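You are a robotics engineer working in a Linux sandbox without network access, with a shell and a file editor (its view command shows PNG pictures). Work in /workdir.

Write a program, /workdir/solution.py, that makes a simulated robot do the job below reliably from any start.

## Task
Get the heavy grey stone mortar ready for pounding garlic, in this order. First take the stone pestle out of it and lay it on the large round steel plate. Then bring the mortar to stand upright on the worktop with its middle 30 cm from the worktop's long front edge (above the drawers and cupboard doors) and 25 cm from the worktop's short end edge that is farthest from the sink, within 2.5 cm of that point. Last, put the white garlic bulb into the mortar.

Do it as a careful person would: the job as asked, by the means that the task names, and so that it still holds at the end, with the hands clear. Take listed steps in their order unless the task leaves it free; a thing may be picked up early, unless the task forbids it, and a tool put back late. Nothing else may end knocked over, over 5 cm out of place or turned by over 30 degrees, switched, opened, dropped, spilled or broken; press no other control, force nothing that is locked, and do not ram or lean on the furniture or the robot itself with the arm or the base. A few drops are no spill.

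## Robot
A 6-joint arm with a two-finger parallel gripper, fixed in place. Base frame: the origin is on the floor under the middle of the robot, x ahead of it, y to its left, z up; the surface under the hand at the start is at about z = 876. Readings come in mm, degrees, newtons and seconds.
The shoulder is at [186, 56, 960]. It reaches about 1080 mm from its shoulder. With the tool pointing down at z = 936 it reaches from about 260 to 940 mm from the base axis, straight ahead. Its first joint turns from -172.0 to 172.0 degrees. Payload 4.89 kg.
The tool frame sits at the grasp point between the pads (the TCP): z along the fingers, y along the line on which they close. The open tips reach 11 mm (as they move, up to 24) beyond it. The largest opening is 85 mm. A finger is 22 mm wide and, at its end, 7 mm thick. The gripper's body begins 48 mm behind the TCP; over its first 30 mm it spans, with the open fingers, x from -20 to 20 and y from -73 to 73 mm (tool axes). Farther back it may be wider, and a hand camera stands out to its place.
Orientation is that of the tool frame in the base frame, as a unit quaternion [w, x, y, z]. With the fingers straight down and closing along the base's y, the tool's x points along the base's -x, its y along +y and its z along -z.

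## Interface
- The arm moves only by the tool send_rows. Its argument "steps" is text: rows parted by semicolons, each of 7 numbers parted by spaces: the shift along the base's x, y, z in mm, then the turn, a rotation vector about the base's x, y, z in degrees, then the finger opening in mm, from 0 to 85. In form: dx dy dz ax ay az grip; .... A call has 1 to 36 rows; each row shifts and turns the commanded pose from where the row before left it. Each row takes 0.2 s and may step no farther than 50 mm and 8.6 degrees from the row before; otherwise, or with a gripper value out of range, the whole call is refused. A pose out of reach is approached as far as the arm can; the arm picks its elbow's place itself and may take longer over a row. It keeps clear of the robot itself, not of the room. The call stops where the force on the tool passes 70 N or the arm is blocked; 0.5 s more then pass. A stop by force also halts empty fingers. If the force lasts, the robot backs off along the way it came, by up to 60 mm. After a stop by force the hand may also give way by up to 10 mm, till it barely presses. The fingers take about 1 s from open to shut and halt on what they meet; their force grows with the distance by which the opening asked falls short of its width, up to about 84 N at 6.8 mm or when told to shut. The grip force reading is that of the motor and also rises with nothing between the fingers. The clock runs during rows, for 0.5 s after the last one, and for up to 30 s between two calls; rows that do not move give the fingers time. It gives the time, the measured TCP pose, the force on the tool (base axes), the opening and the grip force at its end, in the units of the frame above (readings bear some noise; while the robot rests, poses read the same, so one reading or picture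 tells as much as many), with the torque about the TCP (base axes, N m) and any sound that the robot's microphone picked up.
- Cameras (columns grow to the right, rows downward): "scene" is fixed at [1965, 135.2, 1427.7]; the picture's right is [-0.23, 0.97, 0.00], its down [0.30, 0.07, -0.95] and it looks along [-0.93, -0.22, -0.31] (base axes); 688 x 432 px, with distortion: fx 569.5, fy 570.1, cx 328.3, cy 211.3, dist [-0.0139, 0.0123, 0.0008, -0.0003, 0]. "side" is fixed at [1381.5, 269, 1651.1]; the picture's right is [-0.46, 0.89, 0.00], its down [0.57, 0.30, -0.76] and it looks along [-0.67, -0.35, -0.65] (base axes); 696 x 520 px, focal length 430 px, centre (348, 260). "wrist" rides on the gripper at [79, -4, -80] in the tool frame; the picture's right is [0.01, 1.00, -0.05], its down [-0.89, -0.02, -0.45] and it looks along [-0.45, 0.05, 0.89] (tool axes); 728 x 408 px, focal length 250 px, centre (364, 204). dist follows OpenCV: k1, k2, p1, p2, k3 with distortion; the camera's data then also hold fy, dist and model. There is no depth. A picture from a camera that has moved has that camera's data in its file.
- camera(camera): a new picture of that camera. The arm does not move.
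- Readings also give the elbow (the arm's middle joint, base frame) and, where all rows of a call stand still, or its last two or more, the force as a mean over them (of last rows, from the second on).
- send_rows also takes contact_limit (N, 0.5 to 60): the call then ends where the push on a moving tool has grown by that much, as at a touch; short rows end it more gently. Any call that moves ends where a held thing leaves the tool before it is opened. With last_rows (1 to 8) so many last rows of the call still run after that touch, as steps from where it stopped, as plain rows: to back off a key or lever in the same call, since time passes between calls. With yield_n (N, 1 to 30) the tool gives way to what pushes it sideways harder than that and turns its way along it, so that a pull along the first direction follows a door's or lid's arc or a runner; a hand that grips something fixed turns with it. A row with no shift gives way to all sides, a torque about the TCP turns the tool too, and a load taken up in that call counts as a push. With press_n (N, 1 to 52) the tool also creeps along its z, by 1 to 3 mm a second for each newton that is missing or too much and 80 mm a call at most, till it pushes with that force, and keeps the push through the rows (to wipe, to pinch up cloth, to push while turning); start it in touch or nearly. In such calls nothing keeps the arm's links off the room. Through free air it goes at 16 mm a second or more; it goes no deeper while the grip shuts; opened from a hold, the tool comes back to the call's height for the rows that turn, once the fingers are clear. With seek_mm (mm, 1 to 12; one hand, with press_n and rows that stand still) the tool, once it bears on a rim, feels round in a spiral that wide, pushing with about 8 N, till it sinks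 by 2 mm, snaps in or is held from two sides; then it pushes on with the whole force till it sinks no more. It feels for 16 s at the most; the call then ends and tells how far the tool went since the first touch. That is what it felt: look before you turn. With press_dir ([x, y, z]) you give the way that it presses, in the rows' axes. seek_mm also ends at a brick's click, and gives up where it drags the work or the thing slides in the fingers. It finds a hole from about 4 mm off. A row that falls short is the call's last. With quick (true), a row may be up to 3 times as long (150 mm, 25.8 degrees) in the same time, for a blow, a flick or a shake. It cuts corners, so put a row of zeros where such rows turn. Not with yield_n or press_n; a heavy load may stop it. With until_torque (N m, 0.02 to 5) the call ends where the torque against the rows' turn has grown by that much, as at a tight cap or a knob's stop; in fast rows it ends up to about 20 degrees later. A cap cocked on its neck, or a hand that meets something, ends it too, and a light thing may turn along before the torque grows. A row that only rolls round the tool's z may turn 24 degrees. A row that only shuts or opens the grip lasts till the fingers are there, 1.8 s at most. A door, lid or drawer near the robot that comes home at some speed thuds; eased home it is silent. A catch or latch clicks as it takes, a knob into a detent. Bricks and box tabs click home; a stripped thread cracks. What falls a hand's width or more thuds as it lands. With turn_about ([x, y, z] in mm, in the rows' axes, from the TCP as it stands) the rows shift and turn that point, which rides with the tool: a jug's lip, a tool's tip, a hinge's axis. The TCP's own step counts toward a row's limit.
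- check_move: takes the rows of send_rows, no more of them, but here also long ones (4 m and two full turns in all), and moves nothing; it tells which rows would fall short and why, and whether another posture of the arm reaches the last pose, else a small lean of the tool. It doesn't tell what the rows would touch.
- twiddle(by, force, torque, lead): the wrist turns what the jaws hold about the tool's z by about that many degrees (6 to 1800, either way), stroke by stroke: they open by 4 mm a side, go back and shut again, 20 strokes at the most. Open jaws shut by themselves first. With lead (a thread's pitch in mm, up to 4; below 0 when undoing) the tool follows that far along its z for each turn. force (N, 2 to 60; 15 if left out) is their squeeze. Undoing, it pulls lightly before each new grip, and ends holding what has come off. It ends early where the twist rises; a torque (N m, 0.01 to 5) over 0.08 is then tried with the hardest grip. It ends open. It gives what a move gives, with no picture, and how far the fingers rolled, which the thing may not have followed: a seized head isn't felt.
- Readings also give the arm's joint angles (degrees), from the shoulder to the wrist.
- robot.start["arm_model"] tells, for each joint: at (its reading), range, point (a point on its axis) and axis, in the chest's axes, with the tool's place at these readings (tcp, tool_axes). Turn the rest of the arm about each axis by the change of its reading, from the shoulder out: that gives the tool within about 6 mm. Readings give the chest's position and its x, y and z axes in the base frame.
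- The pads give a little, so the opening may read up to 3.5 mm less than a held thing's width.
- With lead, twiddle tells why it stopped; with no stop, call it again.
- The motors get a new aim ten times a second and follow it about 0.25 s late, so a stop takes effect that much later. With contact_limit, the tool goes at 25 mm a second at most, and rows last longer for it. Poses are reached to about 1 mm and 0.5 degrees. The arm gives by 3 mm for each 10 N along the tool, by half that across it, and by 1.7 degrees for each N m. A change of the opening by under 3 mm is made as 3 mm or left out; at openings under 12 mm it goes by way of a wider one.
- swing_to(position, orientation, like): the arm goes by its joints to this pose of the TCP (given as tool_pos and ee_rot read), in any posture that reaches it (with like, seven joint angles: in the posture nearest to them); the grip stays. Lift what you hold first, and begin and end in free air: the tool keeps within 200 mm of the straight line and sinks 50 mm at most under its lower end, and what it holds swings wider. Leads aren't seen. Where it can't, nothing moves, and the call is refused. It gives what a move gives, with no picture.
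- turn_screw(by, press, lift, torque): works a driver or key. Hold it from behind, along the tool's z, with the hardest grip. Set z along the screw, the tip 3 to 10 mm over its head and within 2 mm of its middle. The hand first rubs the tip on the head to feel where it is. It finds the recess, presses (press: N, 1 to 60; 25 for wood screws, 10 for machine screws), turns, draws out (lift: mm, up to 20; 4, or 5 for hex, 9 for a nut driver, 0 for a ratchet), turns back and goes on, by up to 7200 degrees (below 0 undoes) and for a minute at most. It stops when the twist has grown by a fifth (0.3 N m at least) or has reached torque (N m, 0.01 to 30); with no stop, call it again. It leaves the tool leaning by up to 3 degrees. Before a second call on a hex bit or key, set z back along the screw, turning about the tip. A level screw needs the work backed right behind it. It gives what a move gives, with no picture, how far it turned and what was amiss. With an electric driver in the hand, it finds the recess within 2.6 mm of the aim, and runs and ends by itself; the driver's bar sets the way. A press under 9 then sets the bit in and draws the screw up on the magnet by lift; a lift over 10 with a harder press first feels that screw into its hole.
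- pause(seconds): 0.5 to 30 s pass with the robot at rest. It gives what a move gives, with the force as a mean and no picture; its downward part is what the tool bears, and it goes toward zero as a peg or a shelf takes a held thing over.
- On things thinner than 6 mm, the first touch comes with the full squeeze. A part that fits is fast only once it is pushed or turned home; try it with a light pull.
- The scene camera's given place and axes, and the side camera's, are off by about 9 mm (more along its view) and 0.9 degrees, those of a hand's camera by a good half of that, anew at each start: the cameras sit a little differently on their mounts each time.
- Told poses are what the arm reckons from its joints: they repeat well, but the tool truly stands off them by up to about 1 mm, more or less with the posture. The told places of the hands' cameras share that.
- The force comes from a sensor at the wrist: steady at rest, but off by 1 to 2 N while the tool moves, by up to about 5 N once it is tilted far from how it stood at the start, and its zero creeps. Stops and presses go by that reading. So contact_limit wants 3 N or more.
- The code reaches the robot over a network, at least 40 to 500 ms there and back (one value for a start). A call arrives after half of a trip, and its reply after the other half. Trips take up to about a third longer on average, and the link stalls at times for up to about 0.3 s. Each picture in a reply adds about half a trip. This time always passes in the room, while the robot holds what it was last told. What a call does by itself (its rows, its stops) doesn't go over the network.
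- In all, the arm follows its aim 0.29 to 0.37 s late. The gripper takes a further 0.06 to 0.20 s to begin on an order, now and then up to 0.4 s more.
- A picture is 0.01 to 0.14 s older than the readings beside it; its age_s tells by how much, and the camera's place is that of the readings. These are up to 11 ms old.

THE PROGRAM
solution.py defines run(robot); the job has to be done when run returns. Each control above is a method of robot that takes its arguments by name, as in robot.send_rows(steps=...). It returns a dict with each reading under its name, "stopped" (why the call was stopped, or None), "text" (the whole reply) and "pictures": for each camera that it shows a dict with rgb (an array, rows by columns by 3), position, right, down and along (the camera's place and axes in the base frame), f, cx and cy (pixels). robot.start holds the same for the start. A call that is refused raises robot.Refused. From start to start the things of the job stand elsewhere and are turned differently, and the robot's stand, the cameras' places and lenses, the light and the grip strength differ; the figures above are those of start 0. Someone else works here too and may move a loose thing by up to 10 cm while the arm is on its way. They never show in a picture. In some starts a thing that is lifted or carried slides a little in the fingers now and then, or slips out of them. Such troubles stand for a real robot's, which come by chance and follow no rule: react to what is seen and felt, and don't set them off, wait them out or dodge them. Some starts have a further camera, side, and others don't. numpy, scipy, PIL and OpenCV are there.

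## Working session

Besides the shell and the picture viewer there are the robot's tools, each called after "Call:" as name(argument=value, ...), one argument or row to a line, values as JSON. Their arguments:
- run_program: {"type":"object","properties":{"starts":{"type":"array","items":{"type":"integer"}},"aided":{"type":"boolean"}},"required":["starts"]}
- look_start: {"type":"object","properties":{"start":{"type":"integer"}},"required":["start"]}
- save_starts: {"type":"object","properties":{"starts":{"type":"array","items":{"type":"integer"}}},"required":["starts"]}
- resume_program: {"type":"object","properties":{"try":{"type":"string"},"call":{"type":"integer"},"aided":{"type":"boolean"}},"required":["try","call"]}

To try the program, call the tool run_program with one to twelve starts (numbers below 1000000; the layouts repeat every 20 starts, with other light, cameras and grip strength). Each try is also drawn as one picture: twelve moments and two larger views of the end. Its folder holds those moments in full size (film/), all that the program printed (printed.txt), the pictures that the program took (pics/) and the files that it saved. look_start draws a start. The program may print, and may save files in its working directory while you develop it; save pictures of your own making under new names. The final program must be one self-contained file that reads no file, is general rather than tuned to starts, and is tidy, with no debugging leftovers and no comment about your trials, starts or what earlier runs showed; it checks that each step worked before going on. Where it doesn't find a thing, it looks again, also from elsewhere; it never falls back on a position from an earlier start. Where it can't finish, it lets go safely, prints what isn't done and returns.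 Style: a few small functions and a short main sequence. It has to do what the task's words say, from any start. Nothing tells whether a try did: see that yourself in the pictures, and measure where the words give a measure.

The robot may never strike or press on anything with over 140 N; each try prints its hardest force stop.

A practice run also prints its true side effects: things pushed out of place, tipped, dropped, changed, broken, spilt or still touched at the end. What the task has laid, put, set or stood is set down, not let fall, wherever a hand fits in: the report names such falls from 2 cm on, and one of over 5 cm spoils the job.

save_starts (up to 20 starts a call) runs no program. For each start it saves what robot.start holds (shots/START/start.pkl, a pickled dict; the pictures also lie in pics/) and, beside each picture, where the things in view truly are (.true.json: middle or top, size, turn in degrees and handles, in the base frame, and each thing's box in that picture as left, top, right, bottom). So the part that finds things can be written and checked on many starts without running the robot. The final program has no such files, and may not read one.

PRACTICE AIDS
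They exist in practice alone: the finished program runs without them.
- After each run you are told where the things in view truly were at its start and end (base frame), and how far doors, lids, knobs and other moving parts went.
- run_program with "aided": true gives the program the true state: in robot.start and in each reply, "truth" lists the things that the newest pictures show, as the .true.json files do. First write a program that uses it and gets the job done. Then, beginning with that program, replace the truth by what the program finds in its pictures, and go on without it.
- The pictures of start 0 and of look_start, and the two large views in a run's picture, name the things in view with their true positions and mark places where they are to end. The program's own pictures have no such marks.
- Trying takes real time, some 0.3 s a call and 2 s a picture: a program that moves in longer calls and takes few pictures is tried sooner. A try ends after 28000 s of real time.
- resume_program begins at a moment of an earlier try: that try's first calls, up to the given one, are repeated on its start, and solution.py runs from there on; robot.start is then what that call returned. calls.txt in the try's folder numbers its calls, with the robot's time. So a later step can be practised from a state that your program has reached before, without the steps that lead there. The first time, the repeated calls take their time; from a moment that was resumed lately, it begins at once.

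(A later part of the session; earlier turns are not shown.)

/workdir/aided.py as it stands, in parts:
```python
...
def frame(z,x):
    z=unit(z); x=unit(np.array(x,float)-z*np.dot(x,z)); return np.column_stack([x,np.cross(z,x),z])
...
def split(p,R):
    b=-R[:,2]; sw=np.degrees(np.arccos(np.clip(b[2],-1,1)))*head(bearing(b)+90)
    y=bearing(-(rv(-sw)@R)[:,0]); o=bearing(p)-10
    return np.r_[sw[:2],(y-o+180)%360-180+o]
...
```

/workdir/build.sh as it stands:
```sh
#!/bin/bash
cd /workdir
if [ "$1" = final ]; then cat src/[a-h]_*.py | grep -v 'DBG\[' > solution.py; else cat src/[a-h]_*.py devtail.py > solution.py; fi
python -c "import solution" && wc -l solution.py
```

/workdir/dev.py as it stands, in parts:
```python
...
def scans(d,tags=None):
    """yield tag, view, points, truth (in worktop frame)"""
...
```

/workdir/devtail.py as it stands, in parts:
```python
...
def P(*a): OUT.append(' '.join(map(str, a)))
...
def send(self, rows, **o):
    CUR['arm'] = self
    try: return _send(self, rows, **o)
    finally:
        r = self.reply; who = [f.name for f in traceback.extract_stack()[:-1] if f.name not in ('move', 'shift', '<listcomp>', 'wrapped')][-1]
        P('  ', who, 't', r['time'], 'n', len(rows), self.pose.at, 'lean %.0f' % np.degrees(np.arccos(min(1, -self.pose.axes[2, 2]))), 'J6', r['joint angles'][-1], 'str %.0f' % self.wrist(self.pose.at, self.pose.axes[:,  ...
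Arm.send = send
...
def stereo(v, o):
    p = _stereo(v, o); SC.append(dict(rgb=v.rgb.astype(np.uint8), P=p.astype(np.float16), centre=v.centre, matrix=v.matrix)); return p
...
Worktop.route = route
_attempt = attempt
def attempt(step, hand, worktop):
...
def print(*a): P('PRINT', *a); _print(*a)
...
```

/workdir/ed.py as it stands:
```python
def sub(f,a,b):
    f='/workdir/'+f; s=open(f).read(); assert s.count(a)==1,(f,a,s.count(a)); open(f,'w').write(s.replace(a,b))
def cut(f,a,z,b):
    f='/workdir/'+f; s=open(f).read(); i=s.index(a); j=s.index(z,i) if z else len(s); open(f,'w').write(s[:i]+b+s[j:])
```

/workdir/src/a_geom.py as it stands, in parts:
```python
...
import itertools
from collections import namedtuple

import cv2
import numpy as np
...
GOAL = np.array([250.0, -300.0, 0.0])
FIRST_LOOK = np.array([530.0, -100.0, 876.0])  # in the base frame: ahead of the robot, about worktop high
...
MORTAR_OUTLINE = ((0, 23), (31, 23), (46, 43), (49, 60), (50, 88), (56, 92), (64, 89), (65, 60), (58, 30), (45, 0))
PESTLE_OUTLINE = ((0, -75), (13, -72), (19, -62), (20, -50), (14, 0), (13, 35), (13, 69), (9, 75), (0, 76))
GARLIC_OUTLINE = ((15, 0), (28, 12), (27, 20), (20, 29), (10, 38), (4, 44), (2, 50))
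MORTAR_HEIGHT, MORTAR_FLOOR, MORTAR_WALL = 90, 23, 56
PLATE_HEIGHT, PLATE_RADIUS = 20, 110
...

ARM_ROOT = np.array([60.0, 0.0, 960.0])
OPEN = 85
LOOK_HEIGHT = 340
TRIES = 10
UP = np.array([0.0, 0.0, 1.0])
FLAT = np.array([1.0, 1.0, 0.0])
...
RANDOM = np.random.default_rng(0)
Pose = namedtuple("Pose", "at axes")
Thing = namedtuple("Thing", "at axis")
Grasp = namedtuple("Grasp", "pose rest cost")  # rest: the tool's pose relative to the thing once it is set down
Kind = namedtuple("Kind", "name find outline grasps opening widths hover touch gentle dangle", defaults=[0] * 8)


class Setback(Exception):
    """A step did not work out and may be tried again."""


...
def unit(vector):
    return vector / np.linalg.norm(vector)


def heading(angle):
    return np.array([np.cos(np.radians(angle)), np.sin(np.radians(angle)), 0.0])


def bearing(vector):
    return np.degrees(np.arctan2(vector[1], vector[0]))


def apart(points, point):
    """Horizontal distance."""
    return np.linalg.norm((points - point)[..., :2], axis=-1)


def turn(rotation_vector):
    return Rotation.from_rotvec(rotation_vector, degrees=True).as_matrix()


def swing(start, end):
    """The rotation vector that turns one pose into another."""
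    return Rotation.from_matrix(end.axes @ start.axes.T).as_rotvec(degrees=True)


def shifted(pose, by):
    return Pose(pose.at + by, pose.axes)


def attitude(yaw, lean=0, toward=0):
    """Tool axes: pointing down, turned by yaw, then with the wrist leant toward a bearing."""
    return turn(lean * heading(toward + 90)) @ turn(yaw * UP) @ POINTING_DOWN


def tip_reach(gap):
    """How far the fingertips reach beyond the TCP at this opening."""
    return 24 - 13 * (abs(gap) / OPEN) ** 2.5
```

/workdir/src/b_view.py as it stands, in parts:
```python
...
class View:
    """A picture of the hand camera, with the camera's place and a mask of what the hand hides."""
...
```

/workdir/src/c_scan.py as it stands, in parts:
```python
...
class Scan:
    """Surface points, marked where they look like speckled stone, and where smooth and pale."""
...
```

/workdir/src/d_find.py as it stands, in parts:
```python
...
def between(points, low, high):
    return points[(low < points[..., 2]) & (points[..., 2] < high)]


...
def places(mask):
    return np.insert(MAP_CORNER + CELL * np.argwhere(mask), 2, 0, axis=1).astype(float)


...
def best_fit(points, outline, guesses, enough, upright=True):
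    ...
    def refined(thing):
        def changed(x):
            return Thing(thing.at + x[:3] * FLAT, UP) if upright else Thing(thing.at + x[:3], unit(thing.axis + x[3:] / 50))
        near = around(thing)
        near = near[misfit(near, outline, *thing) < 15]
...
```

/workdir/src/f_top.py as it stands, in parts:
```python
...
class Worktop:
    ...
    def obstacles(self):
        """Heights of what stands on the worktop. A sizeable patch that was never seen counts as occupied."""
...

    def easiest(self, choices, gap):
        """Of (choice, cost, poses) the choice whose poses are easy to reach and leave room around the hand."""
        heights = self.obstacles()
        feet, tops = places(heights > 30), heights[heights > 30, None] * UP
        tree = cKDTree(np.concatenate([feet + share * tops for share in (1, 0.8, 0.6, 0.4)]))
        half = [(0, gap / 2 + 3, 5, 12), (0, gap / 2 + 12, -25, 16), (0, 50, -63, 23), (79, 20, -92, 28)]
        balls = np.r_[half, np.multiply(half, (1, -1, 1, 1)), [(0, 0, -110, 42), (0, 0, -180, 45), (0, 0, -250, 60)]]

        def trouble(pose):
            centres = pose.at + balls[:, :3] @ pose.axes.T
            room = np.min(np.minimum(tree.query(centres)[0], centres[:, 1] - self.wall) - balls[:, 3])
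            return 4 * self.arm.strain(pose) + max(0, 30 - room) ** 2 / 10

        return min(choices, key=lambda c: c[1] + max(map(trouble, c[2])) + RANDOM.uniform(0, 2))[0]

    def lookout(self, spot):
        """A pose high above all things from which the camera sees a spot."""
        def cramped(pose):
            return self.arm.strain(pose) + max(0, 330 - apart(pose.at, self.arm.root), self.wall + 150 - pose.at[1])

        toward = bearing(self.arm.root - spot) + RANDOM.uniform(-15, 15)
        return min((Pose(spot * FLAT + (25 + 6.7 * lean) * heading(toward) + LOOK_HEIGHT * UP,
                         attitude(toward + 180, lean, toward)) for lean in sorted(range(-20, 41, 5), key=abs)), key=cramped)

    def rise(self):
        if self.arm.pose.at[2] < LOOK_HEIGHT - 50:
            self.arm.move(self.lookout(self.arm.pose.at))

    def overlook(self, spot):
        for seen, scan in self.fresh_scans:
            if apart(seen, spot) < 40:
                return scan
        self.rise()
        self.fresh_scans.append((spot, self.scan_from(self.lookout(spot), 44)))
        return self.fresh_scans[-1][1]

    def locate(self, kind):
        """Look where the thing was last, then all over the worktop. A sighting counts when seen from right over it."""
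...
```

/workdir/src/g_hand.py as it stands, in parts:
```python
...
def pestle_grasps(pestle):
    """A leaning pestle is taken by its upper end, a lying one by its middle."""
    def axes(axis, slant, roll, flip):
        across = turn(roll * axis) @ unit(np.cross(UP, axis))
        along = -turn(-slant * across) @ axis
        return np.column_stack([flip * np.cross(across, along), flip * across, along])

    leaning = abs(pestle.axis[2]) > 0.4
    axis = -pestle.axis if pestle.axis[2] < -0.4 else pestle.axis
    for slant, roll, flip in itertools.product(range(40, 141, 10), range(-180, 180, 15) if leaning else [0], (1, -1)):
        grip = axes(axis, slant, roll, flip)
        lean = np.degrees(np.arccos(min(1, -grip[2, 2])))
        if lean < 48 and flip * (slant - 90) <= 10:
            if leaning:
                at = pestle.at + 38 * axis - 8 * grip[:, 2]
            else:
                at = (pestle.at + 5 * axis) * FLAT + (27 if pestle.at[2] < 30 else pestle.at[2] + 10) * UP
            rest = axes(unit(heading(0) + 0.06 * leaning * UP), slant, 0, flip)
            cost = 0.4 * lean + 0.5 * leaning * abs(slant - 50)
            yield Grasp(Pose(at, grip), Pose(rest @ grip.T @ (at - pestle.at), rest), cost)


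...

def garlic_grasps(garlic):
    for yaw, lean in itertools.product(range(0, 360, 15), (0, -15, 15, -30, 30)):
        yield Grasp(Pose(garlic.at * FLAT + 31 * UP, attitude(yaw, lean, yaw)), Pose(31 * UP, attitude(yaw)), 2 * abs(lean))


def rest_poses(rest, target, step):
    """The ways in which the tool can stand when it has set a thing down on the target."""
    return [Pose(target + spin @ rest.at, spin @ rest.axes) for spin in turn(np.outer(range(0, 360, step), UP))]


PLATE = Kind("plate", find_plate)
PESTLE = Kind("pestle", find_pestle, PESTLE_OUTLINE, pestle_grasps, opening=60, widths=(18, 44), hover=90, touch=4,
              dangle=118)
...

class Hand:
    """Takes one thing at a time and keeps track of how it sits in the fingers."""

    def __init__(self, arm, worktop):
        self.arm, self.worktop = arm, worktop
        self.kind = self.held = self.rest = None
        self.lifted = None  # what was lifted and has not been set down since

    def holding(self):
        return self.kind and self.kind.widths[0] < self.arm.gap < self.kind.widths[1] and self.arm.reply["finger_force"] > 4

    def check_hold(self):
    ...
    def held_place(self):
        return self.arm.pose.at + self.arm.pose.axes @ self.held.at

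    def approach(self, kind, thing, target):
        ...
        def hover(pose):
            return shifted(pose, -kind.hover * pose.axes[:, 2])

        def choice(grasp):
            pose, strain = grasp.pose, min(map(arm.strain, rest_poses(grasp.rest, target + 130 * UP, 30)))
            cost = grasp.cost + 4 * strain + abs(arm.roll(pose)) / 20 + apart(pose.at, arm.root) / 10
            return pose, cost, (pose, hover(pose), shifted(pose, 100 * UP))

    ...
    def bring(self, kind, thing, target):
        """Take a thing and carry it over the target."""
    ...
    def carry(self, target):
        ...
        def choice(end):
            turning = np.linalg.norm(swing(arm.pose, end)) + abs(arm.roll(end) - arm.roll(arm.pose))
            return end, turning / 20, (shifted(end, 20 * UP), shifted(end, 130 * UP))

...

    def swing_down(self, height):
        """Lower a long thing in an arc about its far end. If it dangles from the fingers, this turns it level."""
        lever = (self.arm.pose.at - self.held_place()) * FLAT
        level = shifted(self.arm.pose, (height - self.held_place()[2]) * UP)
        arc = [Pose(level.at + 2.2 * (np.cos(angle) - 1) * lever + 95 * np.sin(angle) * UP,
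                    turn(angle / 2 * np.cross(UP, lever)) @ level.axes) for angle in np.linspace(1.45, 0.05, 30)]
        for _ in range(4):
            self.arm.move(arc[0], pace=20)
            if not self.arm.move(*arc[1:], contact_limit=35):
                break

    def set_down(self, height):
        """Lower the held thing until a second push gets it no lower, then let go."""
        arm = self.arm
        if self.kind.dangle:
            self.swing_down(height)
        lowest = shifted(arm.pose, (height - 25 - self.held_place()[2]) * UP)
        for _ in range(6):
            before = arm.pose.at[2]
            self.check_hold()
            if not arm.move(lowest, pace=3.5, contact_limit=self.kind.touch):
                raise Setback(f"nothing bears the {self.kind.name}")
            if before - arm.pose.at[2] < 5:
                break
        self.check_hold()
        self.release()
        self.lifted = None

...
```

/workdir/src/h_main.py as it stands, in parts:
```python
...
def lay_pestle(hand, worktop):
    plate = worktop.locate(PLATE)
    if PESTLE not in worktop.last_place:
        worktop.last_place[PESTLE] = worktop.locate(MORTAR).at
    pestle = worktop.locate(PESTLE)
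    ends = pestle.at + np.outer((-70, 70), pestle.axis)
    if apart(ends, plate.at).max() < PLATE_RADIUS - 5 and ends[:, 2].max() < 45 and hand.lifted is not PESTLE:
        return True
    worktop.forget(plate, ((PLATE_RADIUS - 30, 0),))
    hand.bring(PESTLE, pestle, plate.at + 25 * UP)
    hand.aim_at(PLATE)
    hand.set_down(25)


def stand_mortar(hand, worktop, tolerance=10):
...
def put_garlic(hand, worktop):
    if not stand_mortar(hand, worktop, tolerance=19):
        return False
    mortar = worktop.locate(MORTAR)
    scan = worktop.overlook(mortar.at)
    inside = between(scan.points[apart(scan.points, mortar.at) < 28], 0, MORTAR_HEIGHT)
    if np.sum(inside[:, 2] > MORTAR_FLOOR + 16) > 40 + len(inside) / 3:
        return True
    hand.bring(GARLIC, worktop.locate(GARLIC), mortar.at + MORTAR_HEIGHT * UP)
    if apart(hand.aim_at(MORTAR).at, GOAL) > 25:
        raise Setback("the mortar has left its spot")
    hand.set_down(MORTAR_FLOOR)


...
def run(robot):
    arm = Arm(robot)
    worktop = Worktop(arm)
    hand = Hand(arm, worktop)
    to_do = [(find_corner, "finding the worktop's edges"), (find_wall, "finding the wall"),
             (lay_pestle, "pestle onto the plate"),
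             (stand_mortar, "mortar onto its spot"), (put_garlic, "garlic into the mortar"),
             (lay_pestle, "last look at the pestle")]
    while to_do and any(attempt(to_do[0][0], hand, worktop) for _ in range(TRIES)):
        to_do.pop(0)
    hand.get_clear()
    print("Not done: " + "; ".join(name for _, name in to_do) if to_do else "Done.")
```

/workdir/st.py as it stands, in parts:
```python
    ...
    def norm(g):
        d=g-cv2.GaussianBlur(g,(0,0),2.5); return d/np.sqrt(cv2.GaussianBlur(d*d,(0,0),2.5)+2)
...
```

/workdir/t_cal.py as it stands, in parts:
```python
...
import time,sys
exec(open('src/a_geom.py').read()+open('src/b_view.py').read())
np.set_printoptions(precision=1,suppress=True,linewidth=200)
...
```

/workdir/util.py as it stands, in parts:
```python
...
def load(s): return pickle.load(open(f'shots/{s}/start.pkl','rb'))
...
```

```bash
cd /workdir && cp -r src keep/src_v4 && cat > src/e_arm.py <<'EOF'


# ---------------------------------------------------------------- the arm

class Arm:
    """Moves and looks, in a frame that the survey fixes to the worktop."""

    def __init__(self, robot):
        self.robot, self.reply, self.grip = robot, robot.start, OPEN
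        self.frame, self.mount = Pose(FIRST_LOOK - GOAL, np.eye(3)), np.zeros(6)

    def local(self, point):
        return (point - self.frame.at) @ self.frame.axes

    @property
    def root(self):
        return self.local(ARM_ROOT)

    @property
    def pose(self):
        axes = Rotation.from_quat(np.roll(self.reply["ee_rot"], -1)).as_matrix()
        return Pose(self.local(self.reply["tool_pos"]), self.frame.axes.T @ axes)

    @property
    def gap(self):
        return self.reply["finger_gap"]

    def wrist(self, at, along):
        """The wrist's three joints, from the hand to the forearm."""
        last = at - WRIST_TO_TCP * along
        side = heading(bearing(last - self.root) + np.degrees(np.arccos(min(1, WRIST_OFFSET / apart(last, self.root)))))
        middle = last + WRIST_LINK * unit(np.cross(side, along))
        return last, middle, middle - WRIST_OFFSET * side

    def unrolled(self, at, along):
        """The tool's x when the last joint is at zero."""
        last, middle, _ = self.wrist(at, along)
        return unit(middle - last)

    def roll(self, pose):
        return -bearing(self.unrolled(pose.at, pose.axes[:, 2]) @ pose.axes)

    def strain(self, pose):
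        """How far a pose lies beyond what the arm reaches with ease."""
        stretch = np.linalg.norm(self.wrist(pose.at, pose.axes[:, 2])[2] - self.root)
        return max(0, stretch - 785, 240 - stretch) + max(0, abs(self.roll(pose)) - 150)

    def way(self, start, end, steps):
        """Poses from start to end, over which the last joint turns evenly and so stays in its range."""
        poses = []
        for at, along, roll in zip(np.linspace(start.at, end.at, steps + 1),
                                   map(unit, np.linspace(start.axes[:, 2], end.axes[:, 2], steps + 1)),
                                   np.linspace(self.roll(start), self.roll(end), steps + 1)):
            x = turn(roll * along) @ self.unrolled(at, along)
            poses.append(Pose(at, np.column_stack([x, np.cross(along, x), along])))
        return poses

    def rows(self, poses, pace, turn_pace):
        """The rows that lead through the poses, none longer than the paces."""
        rows = []
        for start, end in zip((self.pose, *poses), poses):
            for steps in range(int(np.linalg.norm(end.at - start.at) / pace) + 1, 200):
                way = self.way(start, end, steps)
                leg = np.array([(b.at - a.at, swing(a, b)) for a, b in zip(way, way[1:])])
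                if np.linalg.norm(leg[:, 1], axis=1).max() < turn_pace:
                    break
            rows += list((leg @ self.frame.axes.T).reshape(-1, 6))
        return rows

    def spelled(self, rows):
        return "; ".join(" ".join(f"{x:.3f}" for x in (*row, self.grip)) for row in rows[:ROWS_PER_CALL])

    def reaches(self, *poses):
        return "fall short" not in self.robot.check_move(steps=self.spelled(self.rows(poses, 300, 45)))["text"]

    def send(self, rows, **options):
        """Returns whether the rows ended at a touch that was asked for."""
        for first in range(0, len(rows), ROWS_PER_CALL):
            self.reply = self.robot.send_rows(steps=self.spelled(rows[first:]), **options)
            stopped = self.reply["stopped"]
            if stopped and "as much as was asked" in stopped:
                return True
            if stopped or "out of reach" in self.reply["text"]:
                raise Setback(stopped or "a pose was out of reach")
        return False

    def move(self, *poses, pace=45, **options):
        return self.send(self.rows(poses, pace, 7.5), **options)

    def shift(self, by, **options):
        return self.move(shifted(self.pose, by), **options)

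    def set_grip(self, opening, wait=2):
        self.grip = min(opening, OPEN)
        self.send([np.zeros(6)] * (1 + wait))

    def view_from(self, pose):
        self.move(pose)
        return View(self.robot.camera(camera="wrist")["pictures"]["wrist"], self)

    def scan_from(self, pose, baseline):
        roomy = unit((self.root - pose.at) * FLAT) + 2 * UP
        steps = [np.copysign(baseline, axis @ roomy) * axis for axis in pose.axes.T[:2]]
        others = [self.view_from(shifted(pose, step)) for step in steps]
        view = self.view_from(pose)
        return Scan(view, stereo(view, others))
EOF
python - <<'EOF'
from ed import sub, cut
sub('src/a_geom.py','''ARM_ROOT = np.array([60.0, 0.0, 960.0])
OPEN = 85
''','''# The robot: where its first two axes cross, its wrist, and balls (x, y, z, radius) that hold the hand.
ARM_ROOT = np.array([60.0, 0.0, 960.0])
WRIST_TO_TCP, WRIST_LINK, WRIST_OFFSET, WRIST_RADIUS = 242, 100, 134, 58
HAND_BALLS = ((0, 50, -63, 23), (0, -50, -63, 23), (79, 20, -92, 28), (79, -20, -92, 28),
              (0, 0, -110, 42), (0, 0, -180, 45))
OPEN, ROWS_PER_CALL = 85, 36

''')
sub('src/a_geom.py','from collections import namedtuple\n','from collections import namedtuple\nfrom typing import Callable, NamedTuple\n')
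cut('src/a_geom.py','Kind = namedtuple','class Setback','''

class Kind(NamedTuple):
    """How a kind of thing is found and handled."""
    name: str
    find: Callable
    outline: tuple = ()
    grasps: Callable = None
    opening: float = OPEN  # of the fingers on their way to it
    widths: tuple = ()  # between which the fingers stand while they hold it
    hover: float = 90  # how far from the grasp the last look is taken
    touch: float = 4  # the force that tells that it is set down
    gentle: bool = False  # it takes no hard squeeze
    dangle: float = 0  # how far it may swing down below the TCP


''')
cut('src/f_top.py','    def easiest(self','    def rise(self):','''    def easiest(self, choices, gap):
        """Of (choice, cost, poses) the choice whose poses are easy to reach and leave room around the hand."""
        def trouble(pose):
            centres = np.r_[pose.at + balls[:, :3] @ pose.axes.T, self.arm.wrist(pose.at, pose.axes[:, 2])]
            room = np.min(np.minimum(tree.query(centres)[0], centres[:, 1] - self.wall) - radii)
            return 4 * self.arm.strain(pose) + max(0, 30 - room) ** 2 / 10

        heights = self.obstacles()
        feet, tops = places(heights > 30), heights[heights > 30, None] * UP
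        tree = cKDTree(np.concatenate([feet + share * tops for share in (1, 0.8, 0.6, 0.4)]))
        finger = np.array([(0, gap / 2 + 3, 5, 12), (0, gap / 2 + 12, -25, 16)])
        balls = np.r_[finger, finger * (1, -1, 1, 1), HAND_BALLS]
        radii = np.r_[balls[:, 3], [WRIST_RADIUS] * 3]
        ranked = sorted(choices, key=lambda c: c[1] + max(map(trouble, c[2])) + RANDOM.uniform(0, 2))
        return next((choice for choice, _, poses in ranked[:15] if self.arm.reaches(*poses)), ranked[0][0])

    def lookout(self, spot):
        """A pose high above all things from which the camera sees a spot."""
        def leaning(lean):
            at = spot * FLAT + (25 + 6.7 * lean) * heading(toward) + LOOK_HEIGHT * UP
            return Pose(at, attitude(toward + 180, lean, toward))

        def cramped(pose):
            return self.arm.strain(pose) + max(0, 330 - apart(pose.at, self.arm.root), self.wall + 150 - pose.at[1])

        toward = bearing(self.arm.root - spot) + RANDOM.uniform(-15, 15)
        return min(map(leaning, sorted(range(-20, 41, 5), key=abs)), key=cramped)

''')
sub('src/g_hand.py','(pose, hover(pose), shifted(pose, 100 * UP))','(hover(pose), pose, shifted(pose, 100 * UP))')
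sub('src/g_hand.py','(shifted(end, 20 * UP), shifted(end, 130 * UP))','(shifted(end, 130 * UP), shifted(end, 20 * UP))')
cut('src/g_hand.py','    def swing_down(self','    def set_down(self','''    def swing_down(self, height):
        """Lower a long thing in an arc about its far end. If it dangles from the fingers, this turns it level."""
        def arc(tilt):
            return [Pose(level.at + 2.2 * (np.cos(angle) - 1) * lever + 95 * np.sin(angle) * UP,
                         turn(tilt * angle * np.cross(UP, lever)) @ level.axes) for angle in np.linspace(1.45, 0.05, 30)]

        arm = self.arm
        lever = (arm.pose.at - self.held_place()) * FLAT
        level = shifted(arm.pose, (height - self.held_place()[2]) * UP)
        for top, *descent in map(arc, (0.5, 0.4, 0.3, 0.2, 0)):
            if lean_of(top.axes) < 69 and arm.reaches(top):
                break
        for _ in range(4):
            arm.move(top, pace=20)
            if not arm.move(*descent, contact_limit=35):
                break

''')
sub('src/a_geom.py','def tip_reach','''def lean_of(axes):
    return np.degrees(np.arccos(min(1, -axes[2, 2])))


def tip_reach''')
sub('src/g_hand.py','''        lean = np.degrees(np.arccos(min(1, -grip[2, 2])))
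        if lean < 48 and''','''        if lean_of(grip) < 48 and''')
sub('src/g_hand.py','cost = 0.4 * lean + 0.5','cost = 0.4 * lean_of(grip) + 0.5')
cut('src/g_hand.py','def garlic_grasps','def rest_poses','''def garlic_grasps(garlic):
    """From above, with the fingertips at the bulb's widest part."""
    offset = 31 * UP
    for yaw, lean in itertools.product(range(0, 360, 15), (0, -15, 15, -30, 30)):
        yield Grasp(Pose(garlic.at * FLAT + offset, attitude(yaw, lean, yaw)),
                    Pose(offset, attitude(yaw)), 2 * abs(lean))


''')
cut('src/g_hand.py','PESTLE = Kind(','class Hand:','''PESTLE = Kind("pestle", find_pestle, PESTLE_OUTLINE, pestle_grasps, opening=60, widths=(18, 44), dangle=118)
MORTAR = Kind("mortar", find_mortar, MORTAR_OUTLINE, mortar_grasps, opening=58, widths=(8, 36), hover=68, touch=14)
GARLIC = Kind("garlic", find_garlic, GARLIC_OUTLINE, garlic_grasps, widths=(34, 68), hover=95, gentle=True)


''')
sub('src/d_find.py','''            return Thing(thing.at + x[:3] * FLAT, UP) if upright else Thing(thing.at + x[:3], unit(thing.axis + x[3:] / 50))
''','''            if upright:
                return Thing(thing.at + x[:3] * FLAT, UP)
            return Thing(thing.at + x[:3], unit(thing.axis + x[3:] / 50))

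''')
sub('devtail.py',"self.wrist(self.pose.at, self.pose.axes[:, 2])[0]","np.linalg.norm(self.wrist(self.pose.at, self.pose.axes[:, 2])[2] - self.root)")
sub('devtail.py',"_attempt = attempt","""_reaches = Arm.reaches
def reaches(self, *p):
    r = _reaches(self, *p)
    if not r: P('NOREACH', p[0].at, 'lean %.0f' % lean_of(p[0].axes))
    return r
Arm.reaches = reaches
_attempt = attempt""")
s=open('src/c_scan.py').read(); open('src/c_scan.py','w').write('\n\n'+s.lstrip('\n'))
s=open('src/b_view.py').read(); open('src/b_view.py','w').write(s.rstrip('\n')+'\n')
EOF
./build.sh; awk 'length>120 {print FILENAME": "FNR": "length}' src/*.py; cat sv.py | head -20; cat > t_in.py <<'EOF'
import pickle,re,sys,numpy as np
for d in sys.argv[1:]:
    sc=pickle.load(open(d+'/scans.pkl','rb')); L=open(d+'/out.txt').read().split('\n'); on=False; seen=set(); out=[]
    for l in L:
        if l.startswith('STEP'): on='put_garlic' in l
        if on and l.startswith('FIND mortar') and 'None' not in l:
            n=int(l.split()[3]); at=np.array([float(x) for x in re.findall(r'-?\d+\.\d*',l)[:2]])
            if n in seen or sc[n]['centre'][2]<350: continue
            seen.add(n); p=sc[n]['P'].astype(float).reshape(-1,3); p=p[(np.linalg.norm(p[:,:2]-at,axis=1)<28)&(p[:,2]>0)&(p[:,2]<90)]
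            out.append('%d/%d'%((p[:,2]>39).sum(),len(p)))
    print(d[5:],*out)
EOF
python t_in.py runs/025_* runs/026_*
```

```text
1000 solution.py
src/g_hand.py: 62: 124
src/g_hand.py: 167: 121
exec(open('/workdir/dev.py').read())
import functools
@functools.lru_cache(1)
def allscans(d): return pickle.load(open(d+'/scans.pkl','rb'))
def getscan(d,n):
    r=allscans(d)[n]; rgb=r['rgb'].astype(np.float32); s=Scan(NS(rgb=rgb,gray=rgb.mean(2),centre=r['centre']),r['P'].astype(float)); s.r=r; return s
def pair(s): return [s.r['rgb'],hshow(s.r['P'].astype(float))]
if __name__=='__main__' and len(sys.argv)>2:
    save('v/a.png',montage(sum([pair(getscan(sys.argv[1],int(n))) for n in sys.argv[2:]],[]),2,1100))
025_start0 0/900 0/899 846/1029
025_start10 0/983 0/977 789/1103
025_start14 0/799 0/752 695/869
025_start16 0/819 0/834 846/1027
025_start3 0/1086 0/1083 1094/1225
025_start7 0/1218 0/1222 1284/1405
026_start17 0/1019 0/1024 0/1036 1016/1078 936/1077
026_start19 0/838 0/852 0/826 813/957 729/960
026_start8 0/878 0/875 0/881 829/893 629/1023
026_start9 0/775 0/780 0/762 642/866 626/875
```

```bash
cd /workdir && python - <<'EOF'
from ed import sub, cut
sub('src/g_hand.py','''        return self.kind and self.kind.widths[0] < self.arm.gap < self.kind.widths[1] and self.arm.reply["finger_force"] > 4
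''','''        squeezing = self.kind is not None and self.arm.reply["finger_force"] > 4
        return squeezing and self.kind.widths[0] < self.arm.gap < self.kind.widths[1]
''')
sub('src/g_hand.py','''                         turn(tilt * angle * np.cross(UP, lever)) @ level.axes) for angle in np.linspace(1.45, 0.05, 30)]
''','''                         turn(tilt * angle * np.cross(UP, lever)) @ level.axes)
                    for angle in np.linspace(1.45, 0.05, 30)]
''')
open('src/d_find.py','a').write('''

def lies_on(pestle, plate):
    ends = pestle.at + np.outer((-70, 70), pestle.axis)
    return apart(ends, plate.at).max() < PLATE_RADIUS - 5 and ends[:, 2].max() < 45


def is_filled(mortar, scan):
    inside = between(scan.points[apart(scan.points, mortar.at) < 28], 0, MORTAR_HEIGHT)
    return np.sum(inside[:, 2] > MORTAR_FLOOR + 16) > 40 + len(inside) / 3
''')
cut('src/h_main.py','    ends = pestle.at','        return True\n    worktop.forget','''    if lies_on(pestle, plate) and hand.lifted is not PESTLE:
''')
cut('src/h_main.py','    if not stand_mortar(','    hand.bring(GARLIC, worktop.locate','''    if not stand_mortar(hand, worktop, tolerance=17):
        return False
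    mortar = worktop.locate(MORTAR)
    if is_filled(mortar, worktop.overlook(mortar.at)):
        if hand.lifted is GARLIC:
            print("The garlic slipped into the mortar instead of being set down.")
        return True
''')
sub('src/h_main.py','''             (lay_pestle, "pestle onto the plate"),
             (stand_mortar, "mortar onto its spot"), (put_garlic, "garlic into the mortar"),
             (lay_pestle, "last look at the pestle")]''','''             (lay_pestle, "pestle onto the plate"), (stand_mortar, "mortar onto its spot"),
             (put_garlic, "garlic into the mortar"), (lay_pestle, "last look at the pestle")]''')
EOF
./build.sh; awk 'length>120 {print FILENAME": "FNR": "length}' src/*.py; rm -rf runs/02[56]_*/pics
```

```text
1010 solution.py
```

Call:
run_program(
  starts=[2100,2101,2102,2103,2104,2105,2106,2108,2111,2113,2118,2119],
)

```text
start 2100: the program ran to its end; ended at 10 s after 10 calls; force stops 0; side effects: none; picture: runs/029_start2100/film.png
truly, at the start (base frame, mm): pestle middle [338.0, -669.0, 970.0], turned -108.0 degrees; steel plate middle [915.0, 5.0, 888.0], turned 56.0 degrees; mortar middle [329.0, -702.0, 921.0], turned -142.0 degrees; worktop right of the hob top [558.0, -435.0, 876.0], turned 177.0 degrees; garlic bulb middle [295.0, -230.0, 902.0], turned -130.0 degrees
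truly, at the end (base frame, mm): pestle middle [338.0, -669.0, 970.0], turned -108.0 degrees; steel plate middle [915.0, 5.0, 888.0], turned 56.0 degrees; mortar middle [329.0, -702.0, 921.0], turned -142.0 degrees; worktop right of the hob top [558.0, -435.0, 876.0], turned 177.0 degrees; garlic bulb middle [295.0, -230.0, 902.0], turned -130.0 degrees; dial middle [404.0, -460.0, 924.0], turned to 0.0 degrees (shut 0.0, open 355.0)
truly, parts that move: dial turns from 0 (shut) to 355 (open) degrees: 0 at the start, 0 to 0 on the way, 0 at the end
Setback: a pose was out of reach
Setback: a pose was out of reach
Setback: a pose was out of reach
Setback: a pose was out of reach
Setback: a pose was out of reach
Setback: a pose was out of reach
Setback: a pose was out of reach
Setback: a pose was out of reach
Setback: a pose was out of reach
Setback: a pose was out of reach
Not done: finding the worktop's edges; finding the wall; pestle onto the plate; mortar onto its spot; garlic into the mortar; last look at the pestle
goal [ 530. -100.  876.] t 9.7

start 2101: the program ran to its end; ended at 320 s after 185 calls; force stops 0; side effects: none; picture: runs/029_start2101/film.png
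truly, at the start (base frame, mm): pestle middle [493.0, -568.0, 961.0], turned -107.0 degrees; steel plate middle [803.0, 183.0, 879.0], turned 88.0 degrees; mortar middle [468.0, -591.0, 913.0], turned -142.0 degrees; worktop right of the hob top [657.0, -306.0, 868.0], turned -174.0 degrees; garlic bulb middle [615.0, -128.0, 893.0], turned 44.0 degrees
truly, at the end (base frame, mm): pestle middle [804.0, 189.0, 890.0], turned -86.0 degrees; steel plate middle [803.0, 183.0, 879.0], turned 88.0 degrees; mortar middle [544.0, -9.0, 913.0], turned -102.0 degrees; worktop right of the hob top [657.0, -306.0, 868.0], turned -174.0 degrees; garlic bulb middle [544.0, -9.0, 917.0], turned 51.0 degrees; steel cup of turmeric middle [800.0, -19.0, 886.0], turned -114.0 degrees
truly, parts that move: dial turns from 0 (shut) to 355 (open) degrees: 0 at the start, 0 to 0 on the way, 0 at the end; yellow gas lever turns from 0 (shut) to 90 (open) degrees: 0 at the start, 0 to 0 on the way, 0 at the end; top drawer slides from 0 (shut) to 475 (open) mm: 0 at the start, 0 to 0 on the way, 0 at the end; second drawer slides from 0 (shut) to 475 (open) mm: 0 at the start, 0 to 0 on the way, 0 at the end
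Done.
goal [544.2  -6.5 869. ] t 319.8

start 2102: the program ran to its end; ended at 279 s after 202 calls; force stops 0; side effects: none; picture: runs/029_start2102/film.png
truly, at the start (base frame, mm): pestle middle [424.0, -628.0, 967.0], turned -144.0 degrees; steel plate middle [872.0, 13.0, 884.0], turned 178.0 degrees; mortar middle [396.0, -649.0, 918.0], turned -170.0 degrees; worktop right of the hob top [622.0, -461.0, 873.0], turned 176.0 degrees; garlic bulb middle [535.0, -300.0, 899.0], turned 53.0 degrees; dial middle [473.0, -433.0, 921.0], turned to 0.0 degrees (shut 0.0, open 355.0); kitchen timer middle [473.0, -433.0, 890.0], turned 148.0 degrees
truly, at the end (base frame, mm): pestle middle [874.0, 11.0, 895.0], turned -86.0 degrees; steel plate middle [872.0, 13.0, 884.0], turned 178.0 degrees; mortar middle [564.0, -148.0, 918.0], turned -172.0 degrees; worktop right of the hob top [622.0, -461.0, 873.0], turned 176.0 degrees; garlic bulb middle [563.0, -146.0, 923.0], turned 75.0 degrees; teaspoon middle [716.0, -227.0, 880.0], turned -47.0 degrees; steel cup of turmeric middle [882.0, -258.0, 891.0], turned 163.0 degrees
truly, parts that move: dial turns from 0 (shut) to 355 (open) degrees: 0 at the start, 0 to 0 on the way, 0 at the end; top drawer slides from 0 (shut) to 475 (open) mm: 0 at the start, 0 to 0 on the way, 0 at the end; second drawer slides from 0 (shut) to 475 (open) mm: 0 at the start, 0 to 0 on the way, 0 at the end; yellow gas lever turns from 0 (shut) to 90 (open) degrees: 0 at the start, 0 to 0 on the way, 0 at the end
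Setback: stopped in row 7: the held thing left the tool; the commanded pose is now the measured one
Done.
goal [ 564.2 -147.1  875. ] t 279.3

start 2103: the program ran to its end; ended at 287 s after 181 calls; force stops 0; side effects: none; picture: runs/029_start2103/film.png
truly, at the start (base frame, mm): pestle middle [843.0, -494.0, 962.0], turned -72.0 degrees; steel plate middle [893.0, 422.0, 880.0], turned -35.0 degrees; mortar middle [853.0, -526.0, 913.0], turned -98.0 degrees; worktop right of the hob top [879.0, -195.0, 868.0], turned -138.0 degrees; garlic bulb middle [723.0, -245.0, 894.0], turned -69.0 degrees; teaspoon middle [777.0, -4.0, 876.0], turned -94.0 degrees
truly, at the end (base frame, mm): pestle middle [892.0, 425.0, 891.0], turned -20.0 degrees; steel plate middle [894.0, 422.0, 880.0], turned -35.0 degrees; mortar middle [615.0, -17.0, 913.0], turned -64.0 degrees; worktop right of the hob top [879.0, -195.0, 868.0], turned -138.0 degrees; garlic bulb middle [616.0, -18.0, 918.0], turned -84.0 degrees; steel cup of turmeric middle [888.0, 129.0, 887.0], turned -133.0 degrees
truly, parts that move: dial turns from 0 (shut) to 355 (open) degrees: 0 at the start, 0 to 0 on the way, 0 at the end; front right burner knob turns from 0 (shut) to 180 (open) degrees: 0 at the start, 0 to 0 on the way, 0 at the end; back right burner knob turns from 0 (shut) to 180 (open) degrees: 0 at the start, 0 to 0 on the way, 0 at the end; middle burner knob turns from 0 (shut) to 180 (open) degrees: 0 at the start, 0 to 0 on the way, 0 at the end
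Done.
goal [613.3 -16.8 867.9] t 286.1

start 2104: the program ran to its end; ended at 354 s after 237 calls; force stops 0; side effects: none; picture: runs/029_start2104/film.png
truly, at the start (base frame, mm): pestle middle [458.0, -582.0, 966.0], turned -104.0 degrees; steel plate middle [877.0, 188.0, 884.0], turned -161.0 degrees; mortar middle [450.0, -616.0, 918.0], turned -129.0 degrees; worktop right of the hob top [638.0, -325.0, 873.0], turned -175.0 degrees; garlic bulb middle [337.0, -113.0, 898.0], turned -120.0 degrees
truly, at the end (base frame, mm): pestle middle [877.0, 182.0, 896.0], turned -96.0 degrees; steel plate middle [877.0, 188.0, 884.0], turned -161.0 degrees; mortar middle [535.0, -25.0, 918.0], turned -96.0 degrees; worktop right of the hob top [638.0, -325.0, 873.0], turned -175.0 degrees; garlic bulb middle [540.0, -27.0, 922.0], turned -80.0 degrees; teaspoon middle [713.0, -54.0, 880.0], turned -151.0 degrees; steel cup of turmeric middle [827.0, -117.0, 891.0], turned -154.0 degrees
truly, parts that move: dial turns from 0 (shut) to 355 (open) degrees: 0 at the start, 0 to 0 on the way, 0 at the end; top drawer slides from 0 (shut) to 475 (open) mm: 0 at the start, 0 to 0 on the way, 0 at the end; second drawer slides from 0 (shut) to 475 (open) mm: 0 at the start, 0 to 0 on the way, 0 at the end; front right burner knob turns from 0 (shut) to 180 (open) degrees: 0 at the start, 0 to 0 on the way, 0 at the end; yellow gas lever turns from 0 (shut) to 90 (open) degrees: 0 at the start, 0 to 0 on the way, 0 at the end
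Setback: stopped in row 36: the held thing left the tool; the commanded pose is now the measured one
Setback: stopped in row 3: the held thing left the tool; the commanded pose is now the measured one
Done.
goal [534.2 -23.5 874.6] t 354.0

start 2105: the program ran to its end; ended at 248 s after 187 calls; force stops 0; side effects: none; picture: runs/029_start2105/film.png
truly, at the start (base frame, mm): pestle middle [386.0, -710.0, 960.0], turned -157.0 degrees; steel plate middle [881.0, -52.0, 878.0], turned -33.0 degrees; mortar middle [363.0, -735.0, 912.0], turned -152.0 degrees; worktop right of the hob top [595.0, -494.0, 867.0], turned 175.0 degrees; garlic bulb middle [438.0, -374.0, 892.0], turned 58.0 degrees
truly, at the end (base frame, mm): pestle middle [884.0, -74.0, 888.0], turned -98.0 degrees; steel plate middle [881.0, -52.0, 878.0], turned -33.0 degrees; mortar middle [543.0, -178.0, 912.0], turned -120.0 degrees; worktop right of the hob top [595.0, -494.0, 867.0], turned 175.0 degrees; garlic bulb middle [542.0, -179.0, 916.0], turned 129.0 degrees; steel cup of turmeric middle [847.0, -306.0, 885.0], turned 172.0 degrees
truly, parts that move: dial turns from 0 (shut) to 355 (open) degrees: 0 at the start, 0 to 0 on the way, 0 at the end; top drawer slides from 0 (shut) to 475 (open) mm: 0 at the start, 0 to 0 on the way, 0 at the end; second drawer slides from 0 (shut) to 475 (open) mm: 0 at the start, 0 to 0 on the way, 0 at the end; front right burner knob turns from 0 (shut) to 180 (open) degrees: 0 at the start, 0 to 0 on the way, 0 at the end; oven temperature dial turns from 0 (shut) to 260 (open) degrees: 0 at the start, 0 to 0 on the way, 0 at the end; third drawer slides from 0 (shut) to 475 (open) mm: 0 at the start,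 0 to 0 on the way, 0 at the end
Done.
goal [ 542.4 -177.9  864.9] t 247.5

start 2106: the program ran to its end; ended at 265 s after 187 calls; force stops 0; side effects: none; picture: runs/029_start2106/film.png
truly, at the start (base frame, mm): pestle middle [456.0, -603.0, 972.0], turned -145.0 degrees; steel plate middle [769.0, 155.0, 892.0], turned -154.0 degrees; mortar middle [430.0, -621.0, 925.0], turned -157.0 degrees; worktop right of the hob top [625.0, -352.0, 880.0], turned -179.0 degrees; garlic bulb middle [335.0, -174.0, 906.0], turned 150.0 degrees; dial middle [466.0, -411.0, 928.0], turned to 0.0 degrees (shut 0.0, open 355.0); kitchen timer middle [466.0, -411.0, 898.0], turned -154.0 degrees
truly, at the end (base frame, mm): pestle middle [770.0, 154.0, 903.0], turned -100.0 degrees; steel plate middle [769.0, 155.0, 892.0], turned -154.0 degrees; mortar middle [539.0, -46.0, 925.0], turned -137.0 degrees; worktop right of the hob top [625.0, -352.0, 880.0], turned -179.0 degrees; garlic bulb middle [540.0, -49.0, 930.0], turned -171.0 degrees; steel cup of turmeric middle [786.0, -131.0, 899.0], turned -125.0 degrees
truly, parts that move: dial turns from 0 (shut) to 355 (open) degrees: 0 at the start, 0 to 0 on the way, 0 at the end; top drawer slides from 0 (shut) to 475 (open) mm: 0 at the start, 0 to 0 on the way, 0 at the end; second drawer slides from 0 (shut) to 475 (open) mm: 0 at the start, 0 to 0 on the way, 0 at the end; yellow gas lever turns from 0 (shut) to 90 (open) degrees: 0 at the start, 0 to 0 on the way, 0 at the end
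Done.
goal [539.6 -45.1 883.1] t 265.1

start 2108: the program ran to its end; ended at 296 s after 192 calls; force stops 0; side effects: none; picture: runs/029_start2108/film.png
truly, at the start (base frame, mm): pestle middle [448.0, -582.0, 959.0], turned -124.0 degrees; steel plate middle [820.0, 98.0, 877.0], turned -168.0 degrees; mortar middle [429.0, -610.0, 911.0], turned -150.0 degrees; worktop right of the hob top [683.0, -358.0, 866.0], turned -177.0 degrees; garlic bulb middle [395.0, -421.0, 891.0], turned 138.0 degrees; teaspoon middle [725.0, -138.0, 873.0], turned -142.0 degrees
truly, at the end (base frame, mm): pestle middle [823.0, 95.0, 887.0], turned -99.0 degrees; steel plate middle [820.0, 98.0, 877.0], turned -168.0 degrees; mortar middle [586.0, -51.0, 911.0], turned -149.0 degrees; worktop right of the hob top [683.0, -358.0, 866.0], turned -177.0 degrees; garlic bulb middle [581.0, -54.0, 915.0], turned 177.0 degrees; steel cup of turmeric middle [862.0, -88.0, 884.0], turned -141.0 degrees; teaspoon middle [725.0, -138.0, 873.0], turned -142.0 degrees
truly, parts that move: dial turns from 0 (shut) to 355 (open) degrees: 0 at the start, 0 to 0 on the way, 0 at the end; yellow gas lever turns from 0 (shut) to 90 (open) degrees: 0 at the start, 0 to 0 on the way, 0 at the end
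Done.
goal [588.2 -52.4 867.7] t 295.0

start 2111: the program ran to its end; ended at 337 s after 237 calls; force stops 0; side effects: none; picture: runs/029_start2111/film.png
truly, at the start (base frame, mm): pestle middle [483.0, -630.0, 966.0], turned -127.0 degrees; steel plate middle [944.0, 146.0, 884.0], turned -144.0 degrees; mortar middle [462.0, -658.0, 917.0], turned -153.0 degrees; worktop right of the hob top [642.0, -353.0, 872.0], turned -176.0 degrees; garlic bulb middle [574.0, -310.0, 898.0], turned 171.0 degrees
truly, at the end (base frame, mm): pestle middle [948.0, 160.0, 894.0], turned 61.0 degrees; steel plate middle [944.0, 146.0, 884.0], turned -144.0 degrees; mortar middle [540.0, -51.0, 917.0], turned -137.0 degrees; worktop right of the hob top [642.0, -353.0, 872.0], turned -176.0 degrees; garlic bulb middle [538.0, -49.0, 922.0], turned 158.0 degrees; steel cup of turmeric middle [825.0, -46.0, 891.0], turned -161.0 degrees
truly, parts that move: dial turns from 0 (shut) to 355 (open) degrees: 0 at the start, 0 to 0 on the way, 0 at the end; top drawer slides from 0 (shut) to 475 (open) mm: 0 at the start, 0 to 0 on the way, 0 at the end; front right burner knob turns from 0 (shut) to 180 (open) degrees: 0 at the start, 0 to 0 on the way, 0 at the end; second drawer slides from 0 (shut) to 475 (open) mm: 0 at the start, 0 to 0 on the way, 0 at the end; oven temperature dial turns from 0 (shut) to 260 (open) degrees: 0 at the start, 0 to 0 on the way, 0 at the end
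Setback: stopped in row 5: the held thing left the tool; the commanded pose is now the measured one
Setback: the mortar is not where it was
Done.
goal [540.9 -50.3 874.4] t 336.4

start 2113: the program ran to its end; ended at 304 s after 187 calls; force stops 0; side effects: none; picture: runs/029_start2113/film.png
truly, at the start (base frame, mm): pestle middle [427.0, -575.0, 960.0], turned -111.0 degrees; steel plate middle [830.0, 160.0, 878.0], turned -11.0 degrees; mortar middle [414.0, -607.0, 911.0], turned -137.0 degrees; worktop right of the hob top [655.0, -337.0, 866.0], turned -175.0 degrees; garlic bulb middle [353.0, -81.0, 892.0], turned 68.0 degrees; dial middle [501.0, -423.0, 914.0], turned to 0.0 degrees (shut 0.0, open 355.0); kitchen timer middle [501.0, -423.0, 883.0], turned -172.0 degrees; steel tumbler middle [624.0, -369.0, 914.0], turned -124.0 degrees
truly, at the end (base frame, mm): pestle middle [831.0, 164.0, 889.0], turned -77.0 degrees; steel plate middle [830.0, 160.0, 878.0], turned -11.0 degrees; mortar middle [545.0, -38.0, 911.0], turned -111.0 degrees; worktop right of the hob top [655.0, -337.0, 866.0], turned -175.0 degrees; garlic bulb middle [547.0, -37.0, 916.0], turned 56.0 degrees; steel cup of turmeric middle [813.0, -74.0, 884.0], turned -134.0 degrees; teaspoon middle [717.0, -102.0, 873.0], turned -52.0 degrees
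truly, parts that move: dial turns from 0 (shut) to 355 (open) degrees: 0 at the start, 0 to 0 on the way, 0 at the end; yellow gas lever turns from 0 (shut) to 90 (open) degrees: 0 at the start, 0 to 0 on the way, 0 at the end
Done.
goal [546.2 -36.7 866.4] t 303.7

start 2118: the program ran to its end; ended at 298 s after 215 calls; force stops 0; side effects: none; picture: runs/029_start2118/film.png
truly, at the start (base frame, mm): pestle middle [426.0, -649.0, 959.0], turned -100.0 degrees; steel plate middle [848.0, 14.0, 878.0], turned -99.0 degrees; mortar middle [426.0, -682.0, 912.0], turned -134.0 degrees; worktop right of the hob top [667.0, -439.0, 867.0], turned 179.0 degrees; garlic bulb middle [421.0, -113.0, 892.0], turned -110.0 degrees; dial middle [521.0, -510.0, 915.0], turned to 0.0 degrees (shut 0.0, open 355.0); steel tumbler middle [637.0, -372.0, 915.0], turned -135.0 degrees; kitchen timer middle [521.0, -510.0, 884.0], turned -172.0 degrees; lid middle [664.0, -672.0, 1134.0], turned -154.0 degrees
truly, at the end (base frame, mm): pestle middle [850.0, 14.0, 889.0], turned -63.0 degrees; steel plate middle [848.0, 14.0, 878.0], turned -99.0 degrees; mortar middle [592.0, -130.0, 912.0], turned -84.0 degrees; worktop right of the hob top [667.0, -439.0, 867.0], turned 179.0 degrees; garlic bulb middle [593.0, -129.0, 916.0], turned -102.0 degrees; steel cup of turmeric middle [859.0, -167.0, 885.0], turned -167.0 degrees; teaspoon middle [768.0, -196.0, 874.0], turned -77.0 degrees
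truly, parts that move: dial turns from 0 (shut) to 355 (open) degrees: 0 at the start, 0 to 0 on the way, 0 at the end; top drawer slides from 0 (shut) to 475 (open) mm: 0 at the start, 0 to 0 on the way, 0 at the end; second drawer slides from 0 (shut) to 475 (open) mm: 0 at the start, 0 to 0 on the way, 0 at the end; yellow gas lever turns from 0 (shut) to 90 (open) degrees: 0 at the start, 0 to 0 on the way, 0 at the end
Setback: the mortar is not where it was
Done.
goal [ 594.1 -128.3  866.8] t 297.4

start 2119: the program ran to its end; ended at 301 s after 192 calls; force stops 0; side effects: none; picture: runs/029_start2119/film.png
truly, at the start (base frame, mm): pestle middle [471.0, -564.0, 967.0], turned -130.0 degrees; steel plate middle [821.0, 187.0, 885.0], turned 21.0 degrees; mortar middle [449.0, -591.0, 918.0], turned -156.0 degrees; worktop right of the hob top [663.0, -330.0, 873.0], turned -173.0 degrees; garlic bulb middle [423.0, -376.0, 899.0], turned 39.0 degrees
truly, at the end (base frame, mm): pestle middle [827.0, 180.0, 894.0], turned -86.0 degrees; steel plate middle [821.0, 187.0, 885.0], turned 21.0 degrees; mortar middle [548.0, -34.0, 918.0], turned -128.0 degrees; worktop right of the hob top [663.0, -330.0, 873.0], turned -173.0 degrees; garlic bulb middle [543.0, -31.0, 923.0], turned 94.0 degrees; steel cup of turmeric middle [827.0, -41.0, 892.0], turned -145.0 degrees
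truly, parts that move: dial turns from 0 (shut) to 355 (open) degrees: 0 at the start, 0 to 0 on the way, 0 at the end; yellow gas lever turns from 0 (shut) to 90 (open) degrees: 0 at the start, 0 to 0 on the way, 0 at the end
Done.
goal [547.  -32.1 874.6] t 300.1
```

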